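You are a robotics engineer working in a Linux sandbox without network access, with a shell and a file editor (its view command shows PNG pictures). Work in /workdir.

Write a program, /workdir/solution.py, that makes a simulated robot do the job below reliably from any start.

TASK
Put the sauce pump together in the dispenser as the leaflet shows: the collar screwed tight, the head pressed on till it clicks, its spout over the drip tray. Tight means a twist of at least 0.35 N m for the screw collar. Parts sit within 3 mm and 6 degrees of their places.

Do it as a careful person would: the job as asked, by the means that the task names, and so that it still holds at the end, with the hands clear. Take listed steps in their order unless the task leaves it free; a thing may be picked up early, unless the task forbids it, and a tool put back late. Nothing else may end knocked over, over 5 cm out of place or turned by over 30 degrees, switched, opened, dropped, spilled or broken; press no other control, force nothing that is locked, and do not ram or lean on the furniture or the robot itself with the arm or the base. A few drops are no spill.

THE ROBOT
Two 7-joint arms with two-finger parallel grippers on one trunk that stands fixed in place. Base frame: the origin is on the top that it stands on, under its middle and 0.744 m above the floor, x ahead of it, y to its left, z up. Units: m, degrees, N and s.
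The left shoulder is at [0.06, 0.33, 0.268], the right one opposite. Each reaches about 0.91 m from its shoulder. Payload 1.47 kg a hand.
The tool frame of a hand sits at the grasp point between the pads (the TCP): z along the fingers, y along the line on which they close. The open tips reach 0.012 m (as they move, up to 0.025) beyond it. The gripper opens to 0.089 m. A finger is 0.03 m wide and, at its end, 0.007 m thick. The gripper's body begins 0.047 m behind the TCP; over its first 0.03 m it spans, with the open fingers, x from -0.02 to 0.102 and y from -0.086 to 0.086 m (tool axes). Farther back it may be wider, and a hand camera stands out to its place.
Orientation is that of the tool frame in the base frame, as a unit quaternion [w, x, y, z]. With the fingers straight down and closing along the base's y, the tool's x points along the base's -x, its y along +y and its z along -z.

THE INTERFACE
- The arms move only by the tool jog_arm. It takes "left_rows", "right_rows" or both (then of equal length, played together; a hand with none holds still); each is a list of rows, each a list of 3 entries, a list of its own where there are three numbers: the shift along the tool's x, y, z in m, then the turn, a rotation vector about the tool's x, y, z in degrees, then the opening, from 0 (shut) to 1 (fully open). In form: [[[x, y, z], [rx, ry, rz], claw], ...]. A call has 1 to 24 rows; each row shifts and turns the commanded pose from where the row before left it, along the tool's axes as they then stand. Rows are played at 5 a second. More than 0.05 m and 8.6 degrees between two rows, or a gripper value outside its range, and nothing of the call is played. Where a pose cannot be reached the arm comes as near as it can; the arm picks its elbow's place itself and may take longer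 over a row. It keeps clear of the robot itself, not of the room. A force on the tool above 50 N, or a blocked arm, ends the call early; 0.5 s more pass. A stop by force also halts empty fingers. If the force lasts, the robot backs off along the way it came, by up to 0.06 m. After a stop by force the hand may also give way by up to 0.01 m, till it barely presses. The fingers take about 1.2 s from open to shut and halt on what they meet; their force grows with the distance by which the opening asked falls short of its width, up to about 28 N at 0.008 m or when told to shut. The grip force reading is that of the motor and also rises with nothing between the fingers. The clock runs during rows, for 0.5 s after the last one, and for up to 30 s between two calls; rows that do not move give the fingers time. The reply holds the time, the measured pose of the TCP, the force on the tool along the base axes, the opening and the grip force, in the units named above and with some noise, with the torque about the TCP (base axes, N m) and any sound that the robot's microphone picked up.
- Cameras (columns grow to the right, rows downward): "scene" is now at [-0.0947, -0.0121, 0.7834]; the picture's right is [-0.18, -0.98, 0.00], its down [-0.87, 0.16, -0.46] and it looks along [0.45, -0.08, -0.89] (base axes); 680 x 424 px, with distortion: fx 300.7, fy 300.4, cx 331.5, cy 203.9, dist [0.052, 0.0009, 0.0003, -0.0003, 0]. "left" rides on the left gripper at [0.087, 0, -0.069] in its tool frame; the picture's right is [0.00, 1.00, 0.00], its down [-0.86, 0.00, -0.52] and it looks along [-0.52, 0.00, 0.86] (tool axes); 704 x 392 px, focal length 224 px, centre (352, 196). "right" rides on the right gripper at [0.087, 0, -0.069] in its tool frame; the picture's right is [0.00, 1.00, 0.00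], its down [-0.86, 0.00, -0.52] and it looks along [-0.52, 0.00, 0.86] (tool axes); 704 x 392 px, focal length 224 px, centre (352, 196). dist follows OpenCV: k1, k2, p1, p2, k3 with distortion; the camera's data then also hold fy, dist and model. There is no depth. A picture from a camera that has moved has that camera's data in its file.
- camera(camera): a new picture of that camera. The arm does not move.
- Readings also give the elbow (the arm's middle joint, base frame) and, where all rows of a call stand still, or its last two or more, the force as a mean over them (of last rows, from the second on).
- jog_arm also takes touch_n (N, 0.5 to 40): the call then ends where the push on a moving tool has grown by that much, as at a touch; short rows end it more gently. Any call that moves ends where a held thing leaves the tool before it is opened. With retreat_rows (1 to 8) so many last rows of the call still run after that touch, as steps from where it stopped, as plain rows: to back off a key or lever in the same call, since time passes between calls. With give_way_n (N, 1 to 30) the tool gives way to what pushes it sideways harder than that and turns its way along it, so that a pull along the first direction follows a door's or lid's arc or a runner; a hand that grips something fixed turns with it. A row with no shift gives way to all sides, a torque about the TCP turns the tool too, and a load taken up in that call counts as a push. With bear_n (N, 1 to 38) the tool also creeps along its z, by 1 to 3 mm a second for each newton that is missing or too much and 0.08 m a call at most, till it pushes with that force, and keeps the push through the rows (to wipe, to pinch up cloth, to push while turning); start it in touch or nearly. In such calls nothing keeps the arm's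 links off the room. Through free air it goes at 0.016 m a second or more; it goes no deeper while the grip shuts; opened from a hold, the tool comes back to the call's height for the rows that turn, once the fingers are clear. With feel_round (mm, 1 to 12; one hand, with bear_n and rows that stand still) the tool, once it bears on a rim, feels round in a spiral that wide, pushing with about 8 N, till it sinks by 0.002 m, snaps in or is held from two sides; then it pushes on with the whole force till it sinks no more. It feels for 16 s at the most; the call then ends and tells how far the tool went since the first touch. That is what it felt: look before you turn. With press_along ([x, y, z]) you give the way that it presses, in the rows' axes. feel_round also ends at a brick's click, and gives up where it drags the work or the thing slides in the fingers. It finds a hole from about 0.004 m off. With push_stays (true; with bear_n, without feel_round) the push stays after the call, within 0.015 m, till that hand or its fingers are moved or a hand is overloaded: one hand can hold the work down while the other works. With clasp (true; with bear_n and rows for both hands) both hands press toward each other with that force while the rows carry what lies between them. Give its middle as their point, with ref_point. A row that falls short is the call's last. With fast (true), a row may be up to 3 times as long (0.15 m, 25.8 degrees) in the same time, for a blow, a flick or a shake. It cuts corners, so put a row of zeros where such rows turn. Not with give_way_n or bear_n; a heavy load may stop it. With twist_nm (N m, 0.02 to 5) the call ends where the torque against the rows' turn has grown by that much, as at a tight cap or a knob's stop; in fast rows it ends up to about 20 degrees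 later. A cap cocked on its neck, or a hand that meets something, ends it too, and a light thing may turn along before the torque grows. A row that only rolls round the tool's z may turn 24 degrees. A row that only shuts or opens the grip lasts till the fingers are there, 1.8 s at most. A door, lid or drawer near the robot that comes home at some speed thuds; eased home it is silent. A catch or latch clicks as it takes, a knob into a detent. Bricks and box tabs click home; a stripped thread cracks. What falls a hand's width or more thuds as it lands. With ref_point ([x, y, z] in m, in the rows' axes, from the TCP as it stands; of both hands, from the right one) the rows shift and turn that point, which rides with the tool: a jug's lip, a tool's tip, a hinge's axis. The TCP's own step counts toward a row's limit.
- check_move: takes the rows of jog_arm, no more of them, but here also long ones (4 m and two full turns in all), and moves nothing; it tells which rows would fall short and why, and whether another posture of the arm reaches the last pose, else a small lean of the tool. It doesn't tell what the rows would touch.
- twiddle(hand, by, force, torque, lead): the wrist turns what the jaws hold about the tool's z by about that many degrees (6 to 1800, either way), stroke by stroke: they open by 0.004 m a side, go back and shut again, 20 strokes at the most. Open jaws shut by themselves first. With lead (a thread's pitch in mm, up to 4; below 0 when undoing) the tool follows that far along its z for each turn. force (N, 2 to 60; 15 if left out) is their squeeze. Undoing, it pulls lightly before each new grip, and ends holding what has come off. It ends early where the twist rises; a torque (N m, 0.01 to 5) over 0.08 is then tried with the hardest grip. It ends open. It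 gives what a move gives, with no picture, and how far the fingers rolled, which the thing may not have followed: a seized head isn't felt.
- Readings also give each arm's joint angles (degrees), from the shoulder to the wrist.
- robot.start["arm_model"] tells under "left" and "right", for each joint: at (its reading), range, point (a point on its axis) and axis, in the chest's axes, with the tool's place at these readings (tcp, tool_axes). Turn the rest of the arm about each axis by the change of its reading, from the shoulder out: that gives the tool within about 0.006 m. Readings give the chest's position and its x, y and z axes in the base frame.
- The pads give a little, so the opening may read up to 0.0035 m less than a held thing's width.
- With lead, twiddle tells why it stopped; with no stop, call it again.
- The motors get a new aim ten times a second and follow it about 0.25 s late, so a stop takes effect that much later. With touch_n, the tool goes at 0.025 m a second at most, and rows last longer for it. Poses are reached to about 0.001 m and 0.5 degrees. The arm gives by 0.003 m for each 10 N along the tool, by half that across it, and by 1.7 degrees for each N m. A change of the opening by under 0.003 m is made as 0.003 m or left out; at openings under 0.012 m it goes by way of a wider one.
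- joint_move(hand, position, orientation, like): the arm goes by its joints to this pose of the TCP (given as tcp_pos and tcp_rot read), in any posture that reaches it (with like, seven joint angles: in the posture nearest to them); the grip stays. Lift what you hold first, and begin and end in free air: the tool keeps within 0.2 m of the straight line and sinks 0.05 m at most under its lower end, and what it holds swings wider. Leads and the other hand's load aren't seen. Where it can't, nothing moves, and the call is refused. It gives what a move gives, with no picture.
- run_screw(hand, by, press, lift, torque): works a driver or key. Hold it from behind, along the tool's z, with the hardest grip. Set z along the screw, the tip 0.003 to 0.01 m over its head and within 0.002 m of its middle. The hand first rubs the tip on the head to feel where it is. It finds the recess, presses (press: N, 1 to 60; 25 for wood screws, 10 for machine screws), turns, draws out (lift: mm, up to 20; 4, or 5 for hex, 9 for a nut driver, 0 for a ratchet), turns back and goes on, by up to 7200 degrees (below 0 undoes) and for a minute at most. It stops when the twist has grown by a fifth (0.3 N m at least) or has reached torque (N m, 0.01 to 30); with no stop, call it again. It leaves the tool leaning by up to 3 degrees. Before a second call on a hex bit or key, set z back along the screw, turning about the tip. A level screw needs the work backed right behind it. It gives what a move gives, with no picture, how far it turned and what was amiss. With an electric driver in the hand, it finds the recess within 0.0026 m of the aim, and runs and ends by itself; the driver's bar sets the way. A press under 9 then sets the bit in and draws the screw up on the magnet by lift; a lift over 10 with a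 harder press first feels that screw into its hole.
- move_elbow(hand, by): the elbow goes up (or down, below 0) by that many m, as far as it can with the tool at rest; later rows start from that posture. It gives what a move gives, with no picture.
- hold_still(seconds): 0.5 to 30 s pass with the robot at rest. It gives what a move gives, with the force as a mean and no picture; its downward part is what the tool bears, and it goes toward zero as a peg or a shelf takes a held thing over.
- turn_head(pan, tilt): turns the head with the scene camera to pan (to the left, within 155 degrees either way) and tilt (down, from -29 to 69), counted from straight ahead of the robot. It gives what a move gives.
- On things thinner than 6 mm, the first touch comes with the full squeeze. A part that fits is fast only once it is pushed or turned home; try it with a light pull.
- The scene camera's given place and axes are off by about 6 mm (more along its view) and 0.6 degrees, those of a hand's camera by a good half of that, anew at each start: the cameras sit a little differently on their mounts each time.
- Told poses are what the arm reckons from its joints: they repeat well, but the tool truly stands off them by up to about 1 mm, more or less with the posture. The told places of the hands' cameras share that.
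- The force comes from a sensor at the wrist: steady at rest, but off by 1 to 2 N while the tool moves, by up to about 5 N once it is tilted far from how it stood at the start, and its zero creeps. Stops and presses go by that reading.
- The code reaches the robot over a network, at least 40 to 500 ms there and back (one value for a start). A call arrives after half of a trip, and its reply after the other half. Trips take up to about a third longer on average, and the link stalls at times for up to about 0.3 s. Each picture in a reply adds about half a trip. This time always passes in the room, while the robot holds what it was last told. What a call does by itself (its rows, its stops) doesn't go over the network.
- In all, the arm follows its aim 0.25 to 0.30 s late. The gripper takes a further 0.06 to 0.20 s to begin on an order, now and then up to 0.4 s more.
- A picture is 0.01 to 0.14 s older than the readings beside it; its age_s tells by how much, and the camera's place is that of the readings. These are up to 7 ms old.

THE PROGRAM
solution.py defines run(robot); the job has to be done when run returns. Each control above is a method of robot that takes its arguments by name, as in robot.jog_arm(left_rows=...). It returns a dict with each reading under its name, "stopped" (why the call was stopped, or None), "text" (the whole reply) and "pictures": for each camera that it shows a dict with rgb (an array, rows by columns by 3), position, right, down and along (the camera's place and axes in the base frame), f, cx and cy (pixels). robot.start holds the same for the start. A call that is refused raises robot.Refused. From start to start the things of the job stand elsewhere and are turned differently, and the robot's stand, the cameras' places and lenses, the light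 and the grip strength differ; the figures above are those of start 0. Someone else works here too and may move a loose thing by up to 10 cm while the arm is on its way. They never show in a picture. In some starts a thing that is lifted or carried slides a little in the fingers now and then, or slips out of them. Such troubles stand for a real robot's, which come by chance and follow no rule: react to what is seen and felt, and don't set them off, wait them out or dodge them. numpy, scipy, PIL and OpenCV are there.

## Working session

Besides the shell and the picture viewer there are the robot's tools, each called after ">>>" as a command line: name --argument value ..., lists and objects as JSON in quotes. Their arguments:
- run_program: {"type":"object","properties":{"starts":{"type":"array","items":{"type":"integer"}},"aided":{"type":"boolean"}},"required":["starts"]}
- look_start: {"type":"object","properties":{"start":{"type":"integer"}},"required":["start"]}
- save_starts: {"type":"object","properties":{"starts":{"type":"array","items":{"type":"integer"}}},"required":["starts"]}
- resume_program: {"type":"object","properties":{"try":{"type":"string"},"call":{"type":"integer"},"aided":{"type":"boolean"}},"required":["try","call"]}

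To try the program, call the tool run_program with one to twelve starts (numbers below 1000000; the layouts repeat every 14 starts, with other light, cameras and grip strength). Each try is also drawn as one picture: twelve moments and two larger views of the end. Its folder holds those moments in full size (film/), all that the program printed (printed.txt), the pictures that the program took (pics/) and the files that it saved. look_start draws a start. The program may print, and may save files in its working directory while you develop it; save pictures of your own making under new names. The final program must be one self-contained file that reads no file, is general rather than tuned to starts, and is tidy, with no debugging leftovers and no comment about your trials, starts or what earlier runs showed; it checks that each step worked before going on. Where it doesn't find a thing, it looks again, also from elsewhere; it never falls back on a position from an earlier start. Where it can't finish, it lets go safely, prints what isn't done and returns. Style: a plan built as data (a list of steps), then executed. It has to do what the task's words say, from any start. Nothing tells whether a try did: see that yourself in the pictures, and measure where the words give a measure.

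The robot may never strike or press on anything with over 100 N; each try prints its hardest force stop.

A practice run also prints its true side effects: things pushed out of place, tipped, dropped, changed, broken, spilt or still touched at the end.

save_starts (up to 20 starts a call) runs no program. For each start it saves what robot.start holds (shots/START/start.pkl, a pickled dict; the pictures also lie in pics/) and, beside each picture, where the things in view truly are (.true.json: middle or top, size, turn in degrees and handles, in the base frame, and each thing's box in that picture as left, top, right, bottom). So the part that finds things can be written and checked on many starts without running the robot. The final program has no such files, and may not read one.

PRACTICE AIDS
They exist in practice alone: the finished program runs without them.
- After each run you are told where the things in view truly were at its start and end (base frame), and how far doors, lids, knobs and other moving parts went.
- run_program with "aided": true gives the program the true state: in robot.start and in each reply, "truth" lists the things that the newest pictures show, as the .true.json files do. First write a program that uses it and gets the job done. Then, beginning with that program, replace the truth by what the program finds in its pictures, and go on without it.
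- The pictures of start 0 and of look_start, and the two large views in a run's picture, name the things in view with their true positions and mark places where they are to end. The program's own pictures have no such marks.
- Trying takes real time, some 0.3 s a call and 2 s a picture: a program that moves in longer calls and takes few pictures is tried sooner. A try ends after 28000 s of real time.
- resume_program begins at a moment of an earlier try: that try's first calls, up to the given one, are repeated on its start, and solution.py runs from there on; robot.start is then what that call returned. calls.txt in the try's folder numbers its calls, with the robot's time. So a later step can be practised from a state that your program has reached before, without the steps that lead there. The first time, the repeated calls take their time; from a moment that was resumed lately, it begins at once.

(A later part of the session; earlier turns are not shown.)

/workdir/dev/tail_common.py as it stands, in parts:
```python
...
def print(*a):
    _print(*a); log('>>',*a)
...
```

```bash
cd /workdir && cp solution.py /tmp/sol_final_057.py && cat > solution.py <<'E'
def run(robot):
    print(robot.start["stopped"])
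    print(robot.start["text"][:2500])
    robot.camera(camera="scene")
    robot.camera(camera="left")
E
cat src/85_pump.py src/90_plan.py
```

```text
# ---------------------------------------------------------------- working at the pump

NUDGES = np.vstack([IN_PLACE, circle(0, 0.0012, 4), carry(turn(Z, 45), circle(0, 0.0024, 4))])
PUSH_STEP = 0.002
YIELD = 0.0004  # m sideways for each N in a step, since the arm bends aside as it pushes
LIGHT_PUSH, GRIPPED_PUSH, HARDEST_PUSH = 11, 22, 42  # N
PITCH = 0.003
SNUG, TIGHT = 0.3, 0.55  # N m
HOVER = 0.05
LEEWAY = 0.0035  # how high a part may seem to stand when it is home
SHOWING = {BARREL: Shape("barrel", BARREL.solids[2:], BARREL.rims),
           PLUNGER: Shape("plunger", PLUNGER.solids[1:])}
# Parts that show only down the bore: circles (height, radius), the first bright, the rest dull.
GLEAMS = {BALL: ((.0615, .003), (.056, .0068)),
          SPRING: ((.105, .0096), (.105, .0076), (.105, .0114))}
# The least gleam or likeness at which a part counts as seen on the pump.
LEAST_SIGN = {BARREL: .36, BALL: .26, SPRING: .05, PLUNGER: .22, COLLAR: .325, RING: .2, HEAD: .27}


def over_pump(room, height, spins=SPINS, aside=0.0):
    """Tool poses that point down at a height over the dispenser's plate."""
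    return room.dispenser.pose @ shift(height * Z) @ DOWN @ turn(Z, spins) @ shift(-aside * X)


def take_stance(rig, poses, lift, width, dislike=0):
    """Brings the hand that is best placed to the top of the lift over one of the poses."""
    options = []
    for hand in rig.ready:
        costs, postures = hand.approaches(poses, lift * Z, width)
        costs += dislike + 0.02 * sweep(postures, hand.posture)
        options.append((costs.min(), hand, postures[costs.argmin()]))
    cost, hand, posture = min(options, key=lambda option: option[0])
    if not np.isfinite(cost):
        raise Setback("no hand can get over the pump")
    hand.back_off()
    hand.open_to(width)
    hand.visit(posture)
    return hand


def sight_dispenser(room, view, *screens):
    """Fits the dispenser to a close view, so that it stands right for the hand in this posture."""
    view.cover([*screens, *room.pump], 0.001)
    before = room.dispenser  #dbg
    room.dispenser = align(room.dispenser, [view], slack(.002, .002, .001, rz=0.3))
    log("   dispenser", ((room.dispenser.middle - before.middle) * 1000).round(1), support(room.dispenser, [view]))  #dbg
    view.uncover()


def regard(hand):
    """Looks whether the part has slid in the fingers, and where the dispenser is."""
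    TAG[0] = "hand " + hand.load.shape.name  #dbg
    view = hand.look()
    slides = span(-0.002, 0.016, 0.0005)
    scores = likeness(carried(hand), [view], -slides[:, None] * Z)
    if scores.max() > 1.7 * max(scores[slides < 0.003].max(), 0.1):
        hand.load = carried(hand).moved(inverse(hand.pose) @ shift(-slides[scores.argmax()] * Z))
        log("   SLID", slides[scores.argmax()], scores.max())  #dbg
    log("   in hand", wrong(carried(hand), hand.pose), hand.width)  #dbg
    sight_dispenser(hand.rig.room, view, carried(hand))


def foot_height(hand):
    """How high over the dispenser's plate the held part's foot is."""
    return hand.rig.room.dispenser.local(carried(hand).pose[:3, 3])[2]


def on_axis(room, pose, height):
    """The pose, moved onto the pump's axis at a height."""
    return frame(pose[:3, :3], carry(room.dispenser.pose, height * Z[None])[0])


def lowest_foot(hand, part):
    """How low the part's foot can go before the fingertips near what is under them."""
    tips = carry(hand.pose, fingers(round(hand.width, 3)).corners)
    room_below = hand.rig.room.dispenser.local(tips)[:, 2].min() - part.ledge - 0.002
    return foot_height(hand) - room_below


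def sink(hand, start, goal):
    """Lowers the held part till its foot is at the goal or rests; yields where it scrapes."""
    plate, zero = hand.rig.room.dispenser.pose[2, 3], hand.reading("force")

    def at(height):
        return shift((plate + height - start[2, 3]) * Z) @ start

    for _ in range(10):
        stopped = bring(hand, at(max(goal, foot_height(hand) - 0.04)), touch_n=TOUCH)
        sideways = (hand.reading("force") - zero) * (1, 1, 0)
        if foot_height(hand) < goal + 0.0015 or (stopped and np.linalg.norm(sideways) < 1.5):
            return
        if stopped:
            start = shift(0.0007 * unit(sideways)) @ start
            bring(hand, at(foot_height(hand)))


def lower_in(hand, part):
    """Lowers the part along the pump's axis till it rests, nudging it if it catches on a rim."""
    for nudge in NUDGES:
        above = shift(nudge) @ on_axis(hand.rig.room, hand.errand.place, part.entry + 0.004)
        bring(hand, above, 0.015, touch_n=2 * TOUCH)
        goal = max(lowest_foot(hand, part), part.seat - 0.002)
        sink(hand, above, goal)
        if part.shape is HEAD:  # it fits so closely that only a push shows it to be on the stem
            push_down(hand, part, foot_height(hand) - part.seat, LIGHT_PUSH)
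        log("   lowered to", round(foot_height(hand), 4), "of", goal, part.engaged)  #dbg
        if foot_height(hand) < max(part.engaged, goal + 0.0015):
            return
        bring(hand, shift(0.004 * Z) @ carried(hand).pose)
    raise Setback(f"the {part.shape.name} does not go in")


def push_down(hand, part, way, hardest):
    """Pushes the part down that way to its seat in small steps that yield sideways; eases off."""
    rig, start, zero = hand.rig, hand.pose, hand.reading("force")
    asked, force, gone = np.zeros(3), np.zeros(3), 0.0
    for _ in range(int((way + 0.045) / PUSH_STEP)):
        drift = (hand.pose - start)[:3, 3]
        step = (YIELD * np.clip(force, -4, 4) - drift / 3) * (1, 1, 0) - PUSH_STEP * Z
        stopped = hand.play([shift(step @ start[:3, :3])])
        asked, force = asked + step, hand.reading("force") - zero
        before, gone = gone, start[2, 3] - hand.pose[2, 3]
        log("   push", (asked * 1000).round(1), round(gone, 4), "of", round(way, 4), force, hand.reading("ft_torque"), ((hand.pose - start)[:2, 3] * 1000).round(1), round(180 - lean(hand.pose), 1), stopped, PROBE[0](hand))  #dbg
        if stopped:
            return
        halted = gone > way - 0.002 and gone - before < 0.3 * PUSH_STEP
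        home = rig.clicked if part.shape is HEAD else halted
        if home or gone > way + 0.003 or force[2] > hardest:
            break
    hand.play([shift(((hand.pose - start)[:3, 3] - asked) / 2 @ start[:3, :3])] * 2)


def gleam(room, view, circles):
    """How much brighter a good arc of the first circle in the bore shows than the others."""
    brightness = np.log(view.tone.mean(2) + 0.02)
    offsets = patch(0.0015, 0.0005)[:, None]
    bright, *dull = (view.read(brightness, carry(room.dispenser.pose, circle(*ring)) + offsets)[0]
                     for ring in circles)
    return np.quantile(bright - np.max(dull, axis=0), 0.75, axis=1).max()


def seen_on_pump(room, part, view):
    """The pose in the dispenser in which the view shows the part, if it does."""
    if part.shape in GLEAMS:
        contrast = gleam(room, view, GLEAMS[part.shape])
        log("   inspect", part.shape.name, round(contrast, 2), wrong(part.seated(room)))  #dbg
        return shift(part.seat * Z) if contrast > LEAST_SIGN[part.shape] else None
    yaws = span(0, 358, 2) if part.shape is HEAD else [0]
    things = [Thing(SHOWING.get(part.shape, part.shape), part.seated(room).pose @ turn(Z, yaw))
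              for yaw in yaws]
    play = 0.005 if part.shape is HEAD else 0.001
    offsets = grid(span(-play, play, 0.001), span(-0.004, 0.016, 0.0005)) @ [view.pose[:3, 0], Z]
    thing, score = search(things, [view], offsets, likeness)
    log("   inspect", part.shape.name, round(score, 2), fmt(inverse(part.seated(room).pose) @ thing.pose), wrong(Thing(part.shape, thing.pose)))  #dbg
    return inverse(room.dispenser.pose) @ thing.pose if score > LEAST_SIGN[part.shape] else None


def inspect(rig, part):
    """Looks whether and how the part sits on the pump; from other sides too unless it is home."""
    room, heights, dislike = rig.room, [], 0
    TAG[0] = "check " + part.shape.name  #dbg
    if part.shape in GLEAMS:
        poses = over_pump(room, 0.175, aside=0.087)  # the camera looks straight down the bore
    else:
        poses = over_pump(room, part.seat + part.shape.height + 0.06)
    for _ in range(3):
        hand = take_stance(rig, poses, 0.01, 0.06, dislike)
        view = hand.look()
        sight_dispenser(room, view)
        pose = seen_on_pump(room, part, view)
        if pose is not None:
            heights.append(pose[2, 3])
            room.fitted[part.shape] = frame(pose[:3, :3], np.mean(heights) * Z)
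            if len(heights) > 1 or proud(room, part) <= LEEWAY:
                return
        dislike = dislike + 3 * np.exp(2 * poses[:, :3, 0] @ hand.pose[:3, 0])
    if not heights and room.fitted.pop(part.shape, None) is not None:
        room.lost[part.shape] = room.dispenser.middle


def proud(room, part):
    """How far the part stands above its seat."""
    return room.fitted[part.shape][2, 3] - part.seat


def put_in(rig, part):
    """Fetches the part and lowers it into or onto the pump; a push fit is pushed home."""
    hand = fetch(rig, part)
    regard(hand)
    rig.clicked = False
    lower_in(hand, part)
    if part.shape is PLUNGER or (part.shape is HEAD and not rig.clicked):
        push_down(hand, part, foot_height(hand) - part.seat, GRIPPED_PUSH)
    rig.room.fitted[part.shape] = shift(foot_height(hand) * Z)
    let_go(hand)


def grasp_on_pump(hand, height, depth):
    """Comes straight down over the pump till the tool is at a height; the last depth by touch."""
    room = hand.rig.room
    TAG[0] = "over pump"  #dbg
    sight_dispenser(room, hand.look())
    upright = turn(Z, heading(-hand.pose[:3, 0])) @ DOWN
    hand.glide(on_axis(room, upright, height + depth))
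    hand.glide(on_axis(room, upright, height), touch_n=TOUCH)
    if room.dispenser.local(hand.pose[:3, 3])[2] > height + 0.004:
        raise Setback("the fingers met something over the pump")


def press_home(rig, part):
    """Presses the part down to its seat with the tips of the shut fingers, and looks again."""
    room = rig.room
    home = part.seat + part.shape.height + fingertip(0)
    above = home + max(proud(room, part), 0) + 0.003
    hand = take_stance(rig, over_pump(room, above), HOVER, 0)
    grasp_on_pump(hand, above, 0.008)
    push_down(hand, part, room.dispenser.local(hand.pose[:3, 3])[2] - home, HARDEST_PUSH)
    inspect(rig, part)


def aim_spout(rig):
    """Turns the head on the pump till its spout is over the middle of the drip tray."""
    room, part = rig.room, PARTS[HEAD]
    askew = heading(room.fitted[HEAD][:3, 0])
    height = part.seat + HEAD.height - part.depth + fingertip(part.width)
    hand = take_stance(rig, over_pump(room, height, ACROSS_SPOUT - askew), HOVER, part.opening)
    grasp_on_pump(hand, height, part.depth + 0.004)
    hand.open_to(0)
    count = int(abs(askew) / 4) + 1
    hand.play([turn(Z, askew / count)] * count, twist_nm=SNUG)
    hand.open_to(part.opening)
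    hand.back_off()


def longest_stroke(hand, poses, width):
    """The postures above the longest run of the poses through which the wrist alone can roll."""
    costs, postures = hand.approaches(poses, HOVER * Z, width)
    usable = np.isfinite(costs) & (abs(postures[:, 6]) < 105)
    best = run = []
    for k in 2 * list(range(len(poses))):
        joined = run and usable[k] and sweep(postures[k], run[-1]) < 8
        run = run + [postures[k]] if joined else [postures[k]] * int(usable[k])
        best = max(best, run, key=len)
    return best


def twist_on(hand):
    """Turns the gripped collar on in small steps; tells whether it has become tight."""
    for _ in range(12):
        hand.play([turn(Z, 1.5)])
        log("   twist", hand.reading("ft_torque"))  #dbg
        if hand.reading("ft_torque")[2] > TIGHT:
            return True
    return False


def screw(hand, stroke, limit):
    """Turns the collar in strokes till the twist rises; tells how far it turned. Ends gripping."""
    rows, turned = int(abs(stroke) / 5), 0.0
    row = shift(PITCH * stroke / rows / 360 * Z) @ turn(Z, stroke / rows)
    while True:
        hand.open_to(0)
        start = heading(hand.pose[:3, 0])
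        stopped = hand.play([row] * rows, twist_nm=SNUG if stroke > 0 else 3 * TIGHT)
        rolled = wrap(start - heading(hand.pose[:3, 0]) - stroke / 2) + stroke / 2
        turned += abs(rolled)
        log("   turned", round(turned), hand.rig.room.dispenser.local(hand.pose[:3, 3]), hand.posture.round(), hand.reading("force"), hand.reading("ft_torque"), stopped, hand.rig.reply.get("heard"))  #dbg
        if (stopped and stroke > 0 and twist_on(hand)) or turned > limit:
            return turned
        hand.open_to(PARTS[COLLAR].opening)
        hand.play([turn(Z, -rolled / 12)] * 12)


def tighten(rig, part):
    """Screws the collar down till it takes the twist that is asked, and checks that it sits low."""
    room = rig.room
    way = max(proud(room, part), 0)
    height = part.seat + COLLAR.height - part.depth + fingertip(part.width)
    poses = over_pump(room, height)
    strokes = [(longest_stroke(hand, poses, part.opening), hand) for hand in rig.ready]
    strokes = [(postures, hand) for postures, hand in strokes if len(postures) > 2]
    if not strokes:
        raise Setback("no hand has room to turn the collar")
    postures, hand = max(strokes, key=lambda entry: min(len(entry[0]), 9)
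                         - 0.02 * sweep(entry[0][0], entry[1].posture))
    stroke = SPINS[1] * (len(postures) - 1)
    log("   stroke", hand.name, stroke)  #dbg
    hand.back_off()
    hand.open_to(part.opening)
    hand.visit(*postures)
    grasp_on_pump(hand, height + way, part.depth + 0.004)
    needed = 360 * way / PITCH
    turned = screw(hand, stroke, needed + 450)
    tight = hand.reading("ft_torque")[2] > 0.8 * TIGHT
    cocked = tight and turned < needed - 450
    if cocked:
        screw(hand, -max(min(stroke, turned), 15), turned + 45)
    hand.open_to(part.opening)
    hand.back_off()
    inspect(rig, part)
    if cocked or not tight or COLLAR not in room.fitted or proud(room, part) > LEEWAY:
        raise Setback("the collar has not come down tight")
# ---------------------------------------------------------------- the steps

GLANCES = (0, -30, 30, -60, 60)
CLEARANCE = 0.1


def find_furniture(rig):
    """Finds the dispenser and the leaflet, turning the head and raising the hands if need be."""
    pan, tilt = rig.robot.start["head pan, tilt"]
    for glance in GLANCES:
        if glance:
            rig.call("turn_head", pan=float(np.clip(pan + glance, -150, 150)), tilt=tilt)
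            for hand in rig.hands:
                hand.glide(shift(np.clip(0.5 - hand.pose[2, 3], 0, 0.05) * Z) @ hand.pose)
        view = rig.overview()
        dispenser, score = find_dispenser(view)
        if score > 0.34:
            room = Room(dispenser, [hand.base for hand in rig.hands])
            room.leaflet, score = find_leaflet(room, [view])
            room.stand, _ = find_stand(room, view)
            log("furniture", score, _)  #dbg
            if score > FURNITURE_BELIEF:
                rig.room = room
                return plan_lookouts(rig)
    raise Setback("the dispenser and the leaflet do not both show")


def ready_hand(rig, name):
    """Calibrates the hand's camera, and fits the leaflet to its views."""
    room, hand = rig.room, next(hand for hand in rig.hands if hand.name == name)
    before = room.dispenser, hand.mount.pose
    views = calibrate(hand)
    if support(room.dispenser, views)[0] < 0.4:
        room.dispenser, hand.mount.pose = before
        raise Setback("its views do not agree on the dispenser")
    rig.ready.append(hand)
    room.views += views
    leaflet, score = refit(room.leaflet, room.views, pallor)
    log("furniture", score)  #dbg
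    if score > FURNITURE_BELIEF:
        room.leaflet = leaflet


def place_leaflet(rig):
    """Seeks the leaflet anew in the close views, as the arms have to keep well off it."""
    room = rig.room
    leaflet, score = likeliest([refit(room.leaflet, room.views, pallor),
                                find_leaflet(room, room.views)])
    log("furniture leaflet", score, fmt(inverse(room.leaflet.pose) @ leaflet.pose))  #dbg
    if score < FURNITURE_BELIEF:
        foot = carry(room.leaflet.pose, grid(span(-0.24, 0.24, 0.02), [-0.11], [0.01]))
        room.views.append(look_at(rig.ready, foot, 1, room.views))
        raise Setback("the views do not agree on it")
    room.leaflet = leaflet
    plan_lookouts(rig)


def place_stand(rig):
    """Looks at the drying stand till a view shows it well, as its pegs could pass for parts."""
    room = rig.room
    stand, score = likeliest(find_stand(room, view) for view in room.views)
    while score < 1.5 * FURNITURE_BELIEF and len(room.views) < MOST_VIEWS:
        around = [guess.middle + patch(0.1, 0.02) for guess in (room.stand, stand) if guess]
        points = np.vstack(around) if around else room.cells(0.03)
        room.views.append(look_at(rig.ready, points, 1, room.views))
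        stand, score = likeliest([(stand, score), find_stand(room, room.views[-1])])
    log("furniture stand", score, len(room.views), stand and fmt(stand.pose), TRUTH.get("drying stand", {}).get("centre"))  #dbg
    if score > FURNITURE_BELIEF:
        room.stand = stand


def find_parts(rig):
    """Looks for all parts; any that do not show now are looked for again when their turn comes."""
    room = rig.room
    views, room.views = room.views, []
    survey(rig, set(PARTS), room.dispenser.middle, 0.3, views)
    for t in room.loose.values(): log("found", t.shape.name, wrong(t))  #dbg


def fit(rig, part):
    """Puts the part on the pump, unless it is there already, and sees that it is."""
    room, shape = rig.room, part.shape
    lost_here = shape in room.lost and np.hypot(*room.dispenser.local(room.lost[shape])[:2]) < 0.03
    if shape not in room.loose and (shape in room.fitted or lost_here):
        inspect(rig, part)
    if shape not in room.fitted:
        put_in(rig, part)
        inspect(rig, part)
    if shape not in room.fitted:
        raise Setback(f"the {shape.name} does not show on the pump")


def seat(rig, part):
    """Fits the part, and presses it down if it stands too high."""
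    room, shape = rig.room, part.shape
    fit(rig, part)
    if shape is not RING and proud(room, part) > LEEWAY:
        press_home(rig, part)
    if shape not in room.fitted or proud(room, part) > LEEWAY:
        raise Setback(f"the {shape.name} is not home")


def screw_on(rig, part):
    """Fits the part and screws it tight."""
    fit(rig, part)
    tighten(rig, part)


def snap_on(rig, part):
    """Fits the part, and presses it down if it has not clicked yet."""
    room, shape = rig.room, part.shape
    fit(rig, part)
    if not rig.clicked:
        press_home(rig, part)
    if shape not in room.fitted or not (rig.clicked or proud(room, part) <= LEEWAY):
        raise Setback(f"the {shape.name} has not clicked home")


def point_spout(rig):
    """Sees that the spout points at the middle of the drip tray, and turns the head if not."""
    room = rig.room
    for _ in range(3):
        if HEAD not in room.fitted:
            snap_on(rig, PARTS[HEAD])
        if abs(heading(room.fitted[HEAD][:3, 0])) < 3.5:
            return
        aim_spout(rig)
        inspect(rig, PARTS[HEAD])
    raise Setback("the spout is not over the drip tray")


def stand_clear(rig):
    """Parks the hands well away from the pump."""
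    head = PARTS[HEAD].seated(rig.room)
    for hand in rig.hands:
        hand.keep_off(np.r_[head.middle, CLEARANCE][None])
        if np.linalg.norm(hand.pose[:3, 3] - head.middle) < CLEARANCE:
            raise Setback(f"the {hand.name} hand is still over the pump")


def recover(rig):
    """After a setback, puts back what is held, to be looked at anew, and lifts the hands."""
    for hand in rig.hands:
        try:
            if hand.load:
                hand.travel(hand.errand.departure)
                set_down(hand, hand.errand.thing.pose)
                rig.room.lose(hand.errand.thing.shape)
            hand.back_off()
        except Setback as setback:
            print(f"Putting it back: {setback}.")
        if hand.load:
            put_down_here(hand)


def put_down_here(hand):
    """Lowers the held part straight down till it rests on something, and lets go of it there."""
    room, thing = hand.rig.room, carried(hand)
    try:
        way = room.top - thing.corners[:, 2].min()
        bring(hand, shift(way * Z) @ thing.pose, 0.005, touch_n=TOUCH)
        room.lost[thing.shape] = carried(hand).middle
        let_go(hand)
    except Setback as setback:
        print(f"Putting it down: {setback}.")


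@dataclass(frozen=True)
class Step:
    """A piece of the job.  Its action checks its result and raises Setback if that is wanting."""
    text: str
    action: callable
    arguments: tuple = ()
    attempts: int = 16
    vital: bool = True  # whether the job ends where this step fails


PLAN = [
    Step("find the dispenser", find_furniture, attempts=3),
    Step("calibrate the left hand's camera", ready_hand, ("left",), attempts=3, vital=False),
    Step("calibrate the right hand's camera", ready_hand, ("right",), attempts=3, vital=False),
    Step("find the leaflet", place_leaflet, attempts=4, vital=False),
    Step("find the drying stand", place_stand, attempts=3, vital=False),
    Step("find the parts", find_parts, attempts=1, vital=False),
    Step("put the barrel into the dispenser's neck", seat, (PARTS[BARREL],)),
    Step("drop the ball into the barrel", fit, (PARTS[BALL],)),
    Step("put the spring into the barrel", fit, (PARTS[SPRING],)),
    Step("push the plunger into the barrel", seat, (PARTS[PLUNGER],)),
    Step("screw the collar tight on the neck", screw_on, (PARTS[COLLAR],)),
    Step("slide the portion ring onto the stem", seat, (PARTS[RING],)),
    Step("press the head on till it clicks", snap_on, (PARTS[HEAD],)),
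    Step("point the spout over the drip tray", point_spout),
    Step("take the hands clear", stand_clear),
]


def carry_out(rig, step):
    """Tries a step till it has worked; tells whether it has."""
    for _ in range(step.attempts):
        try:
            step.action(rig, *step.arguments)
            return True
        except Exception as trouble:  # foreseen or not, the hands have to be made safe
            if not isinstance(trouble, Setback): import traceback; log(">> Error", traceback.format_exc())  #dbg
            print(f"Trying to {step.text}: {trouble}.")
            if rig.room:
                recover(rig)
    return False


def run(robot):
    keep_start(robot); TAG[0] = "survey"  #dbg
    rig = Rig(robot)
    for number, step in enumerate(PLAN):
        if not carry_out(rig, step) and step.vital:
            print("Not done: " + "; ".join(left.text for left in PLAN[number:]) + ".")
            return
        log("DONE", step.text, "t=%.0f" % rig.reply["time"]); keep_state(rig, max(number - 3, min(number, 1)))  #dbg
    print("The pump is put together.")
```

>>> resume_program --try "057_start405" --call 165

```text
start 405: the program ran to its end; ended at 251 s after 2 calls; force stops 0; side effects: none; picture: runs/058_start405/film.png
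truly, at the start (base frame, m): pump barrel middle [0.168, 0.122, 0.044], turned -39.0 degrees; pump spring middle [0.006, -0.121, 0.011], turned 86.0 degrees; pump plunger middle [0.403, -0.206, 0.023], turned 142.0 degrees; portion ring middle [0.079, -0.219, -0.003], turned -134.0 degrees; screw collar middle [0.241, -0.297, 0.004], turned 124.0 degrees; pump head middle [0.395, -0.327, 0.005], turned 16.0 degrees; sauce pump leaflet middle [0.491, 0.01, 0.123], turned -59.0 degrees
truly, at the end (base frame, m): pump barrel middle [0.265, -0.091, 0.064], turned -72.0 degrees; pump plunger middle [0.265, -0.091, 0.132], turned 139.0 degrees; portion ring middle [0.079, -0.219, -0.003], turned -134.0 degrees; screw collar middle [0.174, -0.309, 0.004], turned 128.0 degrees; pump head middle [0.395, -0.327, 0.005], turned 16.0 degrees; drying stand middle [0.076, 0.07, 0.021], turned -49.0 degrees; sauce pump leaflet middle [0.491, 0.01, 0.123], turned -59.0 degrees
None
time: 251.1
left_tcp_pos: [0.1749, -0.3094, 0.106]
left_tcp_rot: [0.033, 0.921, 0.38, -0.082]
left_force: [-0.1, 0.0, -0.2]
left_ft_torque: [0.0, -0.02, 0.02]
left_gripper_width: 0.0647
left_grasp_force: 0.2
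left_joint angles: [78.6, 38.0, -1.7, 85.3, 12.3, 51.9, 115.0]
left_elbow: [0.105, 0.1129, 0.4671]
left hand out of reach, approached as far as the arm can: row 1 (row 1: the arm would meet the robot's body; short by 0.003 m and 0.0 degrees)
right_tcp_pos: [0.0826, -0.2898, 0.5622]
right_tcp_rot: [-0.001, 0.843, -0.538, 0.001]
right_force: [-0.3, -0.3, 0.1]
right_ft_torque: [0.05, -0.04, 0.01]
right_gripper_width: 0.0601
right_grasp_force: 0.0
right_joint angles: [54.3, -50.1, 0.6, 90.0, 0.6, 139.9, 120.2]
right_elbow: [-0.0519, -0.4851, 0.4961]
left joints allow a turn about the tool's z of: [80.0, 0.0]
chest position: [-0.0, -0.0, 0.2679]
chest axes: [[1.0, 0.0, 0.0], [0.0, 1.0, 0.0], [0.0, 0.0, 1.0]]
head pan, tilt: [-16.3, 65.9]
```

```bash
cd /workdir && cp /tmp/sol_final_057.py solution.py && sed -n 1,560p solution.py
```

```text
"""Puts the sauce pump together in its dispenser, in the order of the leaflet.

The scene camera finds the dispenser and the furniture.  The hand cameras, calibrated
on their own fingers, find the parts and check every step.  Each part is fetched by
the arm and with the grasp that keep clear of everything both where it lies and at
the dispenser.  Lengths are in m, angles in degrees, poses are 4 x 4 matrices.
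"""
import itertools
from dataclasses import dataclass, replace
from functools import cached_property, lru_cache

import cv2
import numpy as np
from scipy.sparse.csgraph import dijkstra
from scipy.spatial import ConvexHull
from scipy.spatial.transform import Rotation


class Setback(Exception):
    """Something did not work this time and may be tried again."""


# ---------------------------------------------------------------- geometry

X, Y, Z = np.eye(3)


def unit(vectors):
    return vectors / (np.linalg.norm(vectors, axis=-1, keepdims=True) + 1e-12)


def shift(offset):
    """The pose, or stack of poses, that shifts by offset."""
    offset = np.asarray(offset, float)
    pose = np.tile(np.eye(4), offset.shape[:-1] + (1, 1))
    pose[..., :3, 3] = offset
    return pose


def turn(axis, degrees):
    """The pose, or stack of poses, that turns about an axis through the origin."""
    angle = np.radians(degrees)[..., None, None]
    skew = np.zeros((4, 4))
    skew[:3, :3] = np.cross(np.eye(3), axis)
    return np.eye(4) + np.sin(angle) * skew + (1 - np.cos(angle)) * (skew @ skew)


def frame(rotation, origin):
    pose = shift(origin)
    pose[:3, :3] = rotation
    return pose


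def twist(step):
    """The pose for a shift and a rotation vector in radians."""
    return frame(Rotation.from_rotvec(step[3:]).as_matrix(), step[:3])


def carry(pose, points):
    return points @ np.swapaxes(pose[..., :3, :3], -1, -2) + pose[..., None, :3, 3]


def wrap(degrees):
    return (degrees + 180) % 360 - 180


def heading(vector):
    return np.degrees(np.arctan2(vector[..., 1], vector[..., 0]))


def lean(pose):
    """How far the z axis of a pose is from upright."""
    return np.degrees(np.arccos(np.clip(pose[..., 2, 2], -1, 1)))


def span(low, high, step):
    return np.linspace(low, high, int(round((high - low) / step)) + 1)


def grid(*axes):
    return np.stack(np.meshgrid(*axes, indexing="ij"), -1).reshape(-1, len(axes)).astype(float)


def patch(reach, step):
    """Level offsets that fill a square."""
    side = span(-reach, reach, step)
    return grid(side, side, [0])


inverse = np.linalg.inv
DOWN = turn(Y, 180)


class Solid:
    """A convex body of one colour."""

    def __init__(self, corners, colour, spacing):
        hull = ConvexHull(corners)
        self.corners, self.colour = corners, colour
        self.planes = np.unique(hull.equations.round(6), axis=0)
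        self.middle = (corners.min(0) + corners.max(0)) / 2
        self.radius = np.linalg.norm(corners - self.middle, axis=1).max()
        samples = []
        for face, neighbours in enumerate(hull.neighbors):
            for opposite, other in enumerate(neighbours):
                normals = hull.equations[[face, other], :3]
                if other > face and normals[0] @ normals[1] < 0.9999:
                    a, b = corners[np.delete(hull.simplices[face], opposite)]
                    count = int(np.ceil(np.linalg.norm(b - a) / spacing))
                    samples += [(a + (b - a) * (k + 0.5) / count, unit(b - a), *normals)
                                for k in range(count)]
        self.edges = np.array(samples).transpose(1, 0, 2)
        self.core = self.middle + 0.8 * (corners - self.middle)

    def distance(self, points):
        return (points @ self.planes[:, :3].T + self.planes[:, 3]).max(-1)

    def outline(self, eye):
        """Points and tangents of the creases and of the silhouette."""
        points, along, one, other = self.edges
        sight = eye - points
        facing = ((one * sight).sum(1) > 0).astype(int) + ((other * sight).sum(1) > 0)
        crease = (one * other).sum(1) < 0.6
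        keep = (facing == 1) | (crease & (facing == 2))
        tangents = np.where(crease[:, None], along, unit(np.cross(one + other, sight)))
        return points[keep], tangents[keep]

    def hides(self, points, eye):
        outside = points @ self.planes[:, :3].T + self.planes[:, 3] + 3e-4
        rate = (eye - points) @ self.planes[:, :3].T
        crossing = -outside / np.where(abs(rate) < 1e-12, 1e-12, rate)
        enter = np.where(rate < 0, crossing, 0).max(1)
        leave = np.where(rate >= 0, crossing, 1).min(1)
        return np.maximum(enter, 0) < np.minimum(leave, 1)


def box(xs, ys, zs, colour=None, spacing=0.008):
    return Solid(grid(xs, ys, zs), colour, spacing)


def circle(z, radius, count=32):
    angle = np.arange(count) * 2 * np.pi / count
    return np.c_[radius * np.cos(angle), radius * np.sin(angle), np.full(count, z)]


def drum(profile, colour=None, pose=np.eye(4), count=24):
    """A solid of revolution from (height, radius) pairs."""
    rings = [circle(z, radius / np.cos(np.pi / count), count) for z, radius in profile]
    size = max(radius for _, radius in profile)
    return Solid(carry(pose, np.vstack(rings)), colour, max(0.002, size * 7 / count))


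@dataclass(frozen=True, eq=False)
class Shape:
    """Convex solids, and the rims of the holes in them."""
    name: str
    solids: tuple
    rims: tuple = ()

    @cached_property
    def corners(self):
        return np.vstack([solid.corners for solid in self.solids])

    @cached_property
    def height(self):
        return self.corners[:, 2].max()

    def hides(self, points, eye):
        return np.any([solid.hides(points, eye) for solid in self.solids], axis=0)

    def outline(self, eye):
        pieces = [solid.outline(eye) for solid in self.solids]
        pieces += [(points, unit(np.cross(Z, points))) for points in self.rims]
        points, tangents = (np.vstack(column) for column in zip(*pieces))
        seen = ~self.hides(points, eye)
        return points[seen], tangents[seen]


@dataclass(eq=False)
class Thing:
    shape: Shape
    pose: np.ndarray

    @property
    def middle(self):
        return self.pose[:3, 3] + self.pose[:3, 2] * self.shape.height / 2

    @property
    def corners(self):
        return carry(self.pose, self.shape.corners)

    def moved(self, motion):
        return Thing(self.shape, motion @ self.pose)

    def local(self, points):
        return (points - self.pose[:3, 3]) @ self.pose[:3, :3]

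    def outline(self, eye):
        points, tangents = self.shape.outline(self.local(eye))
        return carry(self.pose, points), tangents @ self.pose[:3, :3].T

    def hides(self, points, eye):
        return self.shape.hides(self.local(points), self.local(eye))

    def distance(self, points, horizon=0.12):
        """Distance of points from the thing, told no farther than the horizon."""
        local = self.local(points)
        distance = np.full(points.shape[:-1], horizon)
        for solid in self.shape.solids:
            near = ((local - solid.middle) ** 2).sum(-1) < (solid.radius + horizon) ** 2
            distance[near] = np.minimum(distance[near], solid.distance(local[near]))
        return distance


# ---------------------------------------------------------------- what the things look like

WHITE, STEEL, BLACK, GREEN, FLOOR = range(1, 6)


def rod(start, end, radius, colour):
    run = np.subtract(end, start)
    pose = shift(start) @ turn(Y, 90 - np.degrees(np.arctan2(run[2], run[0])))
    return drum([(0, radius), (np.linalg.norm(run), radius)], colour, pose, 12)


BARREL = Shape("barrel", (
    drum([(0, .0068), (.022, .0068)], WHITE),
    drum([(.022, .0068), (.033, .0154), (.094, .0154)], WHITE),
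    drum([(.094, .0194), (.107, .0194)], WHITE)), (circle(.107, .0125),))
BALL = Shape("ball", (
    drum([(.007 * (1 - np.cos(a)), .007 * np.sin(a)) for a in np.radians(span(4, 176, 21.5))],
         STEEL, count=16),))
SPRING = Shape("spring", (drum([(0, .0108), (.042, .0108)], STEEL),))
PLUNGER = Shape("plunger", (
    drum([(0, .0115), (.015, .0115)], WHITE),
    drum([(.015, .006), (.055, .006)], STEEL),
    drum([(.055, .0048), (.0645, .0048), (.0655, .004)], STEEL, count=16)))
COLLAR = Shape("collar", (drum([(0, .0253), (.028, .0253)], BLACK, count=32),),
               (circle(.028, .007), circle(0, .0215)))
RING = Shape("portion ring", (drum([(0, .0123), (.014, .0123)], GREEN),),
             (circle(.014, .007), circle(0, .007)))
HEAD = Shape("head", (
    drum([(0, .0152), (.0197, .0152)], WHITE),
    drum([(.0197, .0179), (.0265, .0179), (.029, .016)], GREEN),
    rod((.014, 0, .014), (.076, 0, .017), .004, WHITE),
    rod((.076, 0, .017), (.083, 0, .004), .004, WHITE)))

DISPENSER = Shape("dispenser", (
    box((-.07, .125), (-.075, .075), (-.003, 0), FLOOR),
    box((.062, .118), (-.048, .048), (0, .005), FLOOR),
    drum([(0, .055), (.09, .055)], count=48),
    drum([(.09, .0565), (.0945, .0565)], count=48),
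    drum([(.0945, .02), (.11, .02)])), (circle(.11, .0162),))
DEPTH, LENGTH = (-.465, .385), (-.65, .65)  # the counter that the dispenser is screwed to
SCREWS = grid((-.06, .1155), (-.0655, .0655), [0])
FITTINGS = Shape("screws", tuple(drum([(0, .0035), (.002, .0035)], pose=shift(screw), count=8)
                                 for screw in SCREWS))
STAND = Shape("drying stand", (
    box((-.104, .104), (-.0315, .0315), (0, .008), FLOOR),
    drum([(.008, .0195), (.062, .0195)], pose=shift(-.075 * X)),
    drum([(.008, .006), (.016, .006)], count=12),
    drum([(.008, .006), (.016, .006)], pose=shift(.07 * X), count=12)))
CARD = np.array([(x, y, z) for x in (-.21, .21) for y, z in ((-.0965, 0), (.038, .265))])
LEAFLET = Shape("leaflet", (Solid(np.vstack([CARD, CARD + .001 * Y]), None, .012),))
TENT = Shape("leaflet with its prop", (
    Solid(np.vstack([CARD, grid((-.21, .21), [.0965], [0])]), None, .02),))
FOOT = Shape("foot of an arm", (drum([(-.012, .065), (.016, .065)]),))
FOOTPLATE = Shape("footplate", (box((-.072, .072), (-.072, .072), (-.008, 0)),))

FULL_OPENING = 0.0887


def fingertip(width):
    """How far the fingertips reach beyond the TCP at an opening."""
    return np.sqrt(0.055 ** 2 - (width / 2 - 0.0087) ** 2) - 0.030


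@lru_cache(maxsize=None)
def fingers(width):
    """The two finger plates with their pads, in the tool frame."""
    tip, solids = fingertip(width), []
    for side in (1, -1):
        face, seam, back = side * (width / 2 + np.array([0.0003, 0.002, 0.008]))
        solids += [box((-.015, .015), (seam, back), (tip - .04, tip), spacing=0.002),
                   box((-.014, .014), (face, seam), (tip - .039, tip - .001), spacing=0.002)]
    return Shape("fingers", tuple(solids))


# ---------------------------------------------------------------- pictures and edges

BINS = 12
IN_PLACE = np.zeros((1, 3))
MOUNT_SLACK = np.r_[[0.005] * 3, np.radians([0.4] * 3)]
TONES = np.sqrt(np.arange(256, dtype=np.float32) / 255)


def packed(image):
    """An image cut to values from 0 to 1, and kept in a byte for each."""
    return np.rint(255 * image.clip(0, 1)).astype(np.uint8)


def slack(x=0.0, y=0.0, z=0.0, rx=0.0, ry=0.0, rz=0.0):
    """How far a pose may be off, along and about three axes."""
    return np.r_[x, y, z, np.radians([rx, ry, rz])] + 1e-6


@dataclass(eq=False)
class Mount:
    """Where a camera sits on what carries it."""
    pose: np.ndarray


def told_pose(picture):
    axes = np.transpose([picture[key] for key in ("right", "down", "along")])
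    return frame(Rotation.from_matrix(axes).as_matrix(), picture["position"])


class View:
    """A picture without distortion, its camera, and the balls of the robot that block it."""

    def __init__(self, picture, carrier, mount, balls, width=None):
        self.carrier, self.mount, self.balls, self.width = carrier, mount, balls, width
        self.focal = np.array([picture["f"], picture.get("fy", picture["f"])])
        self.centre = np.array([picture["cx"], picture["cy"]]) - 0.5
        self.rgb = np.asarray(picture["rgb"], np.uint8)
        self.field = np.full(self.rgb.shape[:2], 255, np.uint8)
        if "dist" in picture:
            lens = (np.vstack([np.c_[np.diag(self.focal), self.centre], Z]),
                    np.array(picture["dist"]))
            self.rgb, self.field = cv2.undistort(self.rgb, *lens), cv2.undistort(self.field, *lens)
        if width is not None:
            self.field[int(0.87 * len(self.field)):] = 0  # the gripper's own body
        self.size = np.array(self.rgb.shape[1::-1])
        self.glitters = {}
        self.uncover()

    @property
    def pose(self):
        return self.carrier @ self.mount.pose

    @property
    def eye(self):
        return self.pose[:3, 3]

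    def project(self, points):
        local = (points - self.eye) @ self.pose[:3, :3]
        return local[..., :2] / np.maximum(local[..., 2:], 1e-4) * self.focal + self.centre

    def index(self, points):
        """Row and column of the pixels that show points."""
        pixels = np.clip(np.rint(self.project(points)), 0, self.size - 1).astype(int)
        return pixels[..., 1], pixels[..., 0]

    def paint(self, canvas, points, value):
        """Fills the outline of the points' convex hull, as far as it lies before the camera."""
        depth = (points - self.eye) @ self.pose[:3, 2] - 0.01
        front, back = depth > 0, depth <= 0
        if front.any():
            share = (depth[front, None] / (depth[front, None] - depth[back]))[..., None]
            cuts = points[front, None] * (1 - share) + points[back] * share
            pixels = self.project(np.vstack([points[front], cuts.reshape(-1, 3)]))
            hull = cv2.convexHull(np.rint(pixels * 8).astype(np.int32))
            cv2.fillConvexPoly(canvas, hull, value, shift=3)

    def uncover(self):
        """Works out, for each pixel, how far the view is free of the robot."""
        self.range = np.full(self.rgb.shape[:2], 9.0, np.float32)
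        sight, radii = self.balls[:, :3] - self.eye, self.balls[:, 3]
        distance, pose = np.linalg.norm(sight, axis=1), self.pose
        across = unit(np.cross(sight, pose[:3, 1]))
        axes = np.stack([across, np.cross(unit(sight), across), across], 1)
        for k in np.argsort(radii - distance):
            if sight[k] @ pose[:3, 2] > 1.1 * radii[k]:
                radius = radii[k] / np.sqrt(1 - (radii[k] / distance[k]) ** 2)
                rim = self.balls[k, :3] + circle(0, radius, 12) @ axes[k]
                self.paint(self.range, rim, distance[k] - 0.7 * radii[k])
        self.range = cv2.erode(self.range * (self.field == 255), np.ones((5, 5)), borderValue=0)

    def blot(self, thing, border):
        """The pixels that a thing and a border round it take up; of its floors, only the rims."""
        blot = np.zeros(self.field.shape, bool)
        for solid in thing.shape.solids:
            layer = np.zeros_like(self.field)
            outward = border * np.sign(solid.corners - solid.middle)
            self.paint(layer, carry(thing.pose, solid.corners + outward), 1)
            if solid.colour == FLOOR:
                face = (solid.corners - 1.5 * outward * (1, 1, 0))[outward[:, 2] > 0]
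                self.paint(layer, carry(thing.pose, face), 0)
            blot |= layer > 0
        return blot

    def cover(self, things, border=0.003, sparing=None):
        """Blanks out things that are accounted for, except where a spared one is before them."""
        self.uncover()
        spared = sparing and self.blot(sparing, 0.0015)
        for thing in things:
            blank = self.blot(thing, border)
            if sparing and not thing.hides(sparing.middle[None], self.eye)[0]:
                blank &= ~spared
            self.range[blank] = 0

    def read(self, image, points, *layers):
        """An image's values at points, and which of the points are shown."""
        rows, columns = self.index(points)
        shown = np.linalg.norm(points - self.eye, axis=-1) < self.range[rows, columns]
        values = image[(*layers, rows, columns)]
        return values / np.float32(255) if image.dtype == np.uint8 else values, shown

    def shows(self, points):
        return self.read(self.range, points)[1]

    @property
    def tone(self):
        return cv2.GaussianBlur(cv2.LUT(self.rgb, TONES), (0, 0), 0.6)

    @property
    def slopes(self):
        return [cv2.Scharr(self.tone, -1, *order, scale=1 / 32) for order in ((1, 0), (0, 1))]

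    @cached_property
    def edginess(self):
        """For each direction and pixel, how clear an edge runs there."""
        du, dv = self.slopes
        uu, uv, vv = ((a * b).sum(2) for a, b in ((du, du), (du, dv), (dv, dv)))
        total = uu + vv
        floor = 0.02 ** 2 + 0.15 * cv2.dilate(total, np.ones((3, 3)))
        layers = []
        for angle in np.arange(BINS) * np.pi / BINS:
            cos, sin = float(np.cos(angle)), float(np.sin(angle))
            across = cos * cos * uu + 2 * cos * sin * uv + sin * sin * vv
            layers.append(packed(across / (across + 5 * (total - across) + floor)))
        return np.array(layers)

    @cached_property
    def steepness(self):
        du, dv = self.slopes
        return packed((np.sqrt((du * du + dv * dv).sum(2)) - 0.03) / 0.06)

    @cached_property
    def greenness(self):
        red, green, blue = np.moveaxis(np.log(self.tone + 0.05), 2, 0)
        return packed((green - np.maximum(red, blue) - 0.015) / 0.04)

    @cached_property
    def blueness(self):
        red, _, blue = np.moveaxis(np.log(self.tone + 0.05), 2, 0)
        return packed((blue - red - 0.03) / 0.12)

    @cached_property
    def paleness(self):
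        """How pale each pixel is, once print and thin dark lines are filled in."""
        return cv2.morphologyEx(np.log(self.tone.min(2) + 0.1), cv2.MORPH_CLOSE, np.ones((7, 7)))

    def stir(self, reach):
        """For each pixel, how strong an edge that is not blanked out lies within reach."""
        disc = cv2.getStructuringElement(cv2.MORPH_ELLIPSE, (2 * int(reach) + 1,) * 2)
        return cv2.dilate(self.steepness * (self.range > 1), disc)

    def glitter(self, window):
        """How much the picture changes every way within a window, beyond its grain."""
        if window not in self.glitters:
            grey = self.tone.mean(2)
            change = cv2.cornerMinEigenVal(grey, window).clip(0)
            light = cv2.blur(grey * grey, (window, window)) + 0.005
            change = (change - 2 * np.quantile(change * light, 0.3) / light).clip(0)
            self.glitters[window] = packed(change / (change + 0.012 ** 2))
        return self.glitters[window]

    def outline(self, thing, screens=()):
        """The thing's edge points that no screen hides, and their normals in the picture."""
        points, tangents = thing.outline(self.eye)
        for screen in screens:
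            seen = ~screen.hides(points, self.eye)
            points, tangents = points[seen], tangents[seen]
        along = unit(self.project(points + 1e-4 * tangents) - self.project(points))
        return points, np.c_[-along[:, 1], along[:, 0]]

    def silhouette(self, thing):
        """The points where the thing ends in the picture, and their outward normals."""
        points, normals = self.outline(thing)
        beyond = self.eye + 2 * (points - self.eye)
        aside = 0.0015 * normals @ self.pose[:3, :2].T
        ahead, behind = (thing.hides(beyond + side * aside, self.eye) for side in (1, -1))
        return points[ahead != behind], (normals * np.where(ahead, -1, 1)[:, None])[ahead != behind]

    def step_across(self, image, points, outward, depth):
        """How much greater an image is just inside silhouette points than just outside."""
        pixels = self.project(points).astype(np.float32)
        inner, outer = (cv2.remap(image, pixels + (side * outward).astype(np.float32), None,
                                  cv2.INTER_LINEAR) for side in (-depth, depth))
        return inner - outer

    def nearest_edges(self, points, normals, reach):
        """Distance in pixels along the normals to the best edge nearby, and its weight."""
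        steps = span(-reach - 1, reach + 1, 0.25)
        line = np.float32(self.project(points)[:, None] + steps[:, None] * normals[:, None])
        tones = cv2.remap(self.tone, line[..., 0], line[..., 1], cv2.INTER_CUBIC,
                          borderMode=cv2.BORDER_REPLICATE)
        slope = np.linalg.norm(tones[:, 4:] - tones[:, :-4], axis=2)
        before, here, after, steps = slope[:, :-2], slope[:, 1:-1], slope[:, 2:], steps[3:-3]
        peaks = np.where((here >= before) & (here > after), here, 0)
        best = np.arange(len(points)), np.argmax(peaks * np.exp(-0.5 * (steps / reach) ** 2), 1)
        bend = np.minimum(before[best] - 2 * here[best] + after[best], -1e-9)
        offset = steps[best[1]] + np.clip(0.125 * (before[best] - after[best]) / bend, -0.2, 0.2)
        return offset, np.clip(peaks[best] / 0.08, 0, 1)


def evidence(gauge):
    """Makes a measure for a thing at many offsets: the mean of what the gauge reads in the
    views, held down where they show little of it, the more so the stricter it is."""
    def measure(thing, views, offsets=IN_PLACE, strictness=0.25):
        found, asked = np.zeros(len(offsets)), 0.2
        for view in views:
            values, shown = gauge(thing, view, offsets[:, None])
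            count = max(shown.shape[1], 1)
            share = shown.sum(1) / count
            found = found + share * (values * shown).sum(1) / count
            asked = asked + share * (share + strictness * (1 - share))
        return found / asked
    return measure


@evidence
def support(thing, view, offsets):
    """Edges along the thing's outline."""
    points, normals = view.outline(thing)
    bins = np.rint(heading(normals) * BINS / 180).astype(int) % BINS
    return view.read(view.edginess, points + offsets, bins)


@evidence
def pallor(thing, view, offsets):
    """The thing standing out pale from its surroundings."""
    points, outward = view.silhouette(thing)
    step = view.step_across(view.paleness, points + offsets, outward, 3)
    return np.clip(step / 0.2, -1, 1), view.shows(points + offsets)


@evidence
def verdure(thing, view, offsets):
    """Green on the thing's green solid; of an upturned head, on what shows of its rim."""
    solid = next(solid for solid in thing.shape.solids if solid.colour == GREEN)
    points, first = solid.core, thing.shape.solids[0]
    if solid is not first and lean(thing.pose) > 135:
        rim = 0.9 * solid.corners + 0.1 * solid.middle
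        points = rim[~first.hides(rim, thing.local(view.eye))]
    return view.read(view.greenness, carry(thing.pose, points) + offsets)


@evidence
def azure(thing, view, offsets):
    """Blue all over the thing's first solid."""
    core = thing.shape.solids[0].core
    points = grid(*map(np.linspace, core.min(0), core.max(0), (9, 3, 1)))
    return view.read(view.blueness, carry(thing.pose, points) + offsets)


@evidence
def sparkle(thing, view, offsets):
    """Glints all over a steel thing, and none round it."""
```

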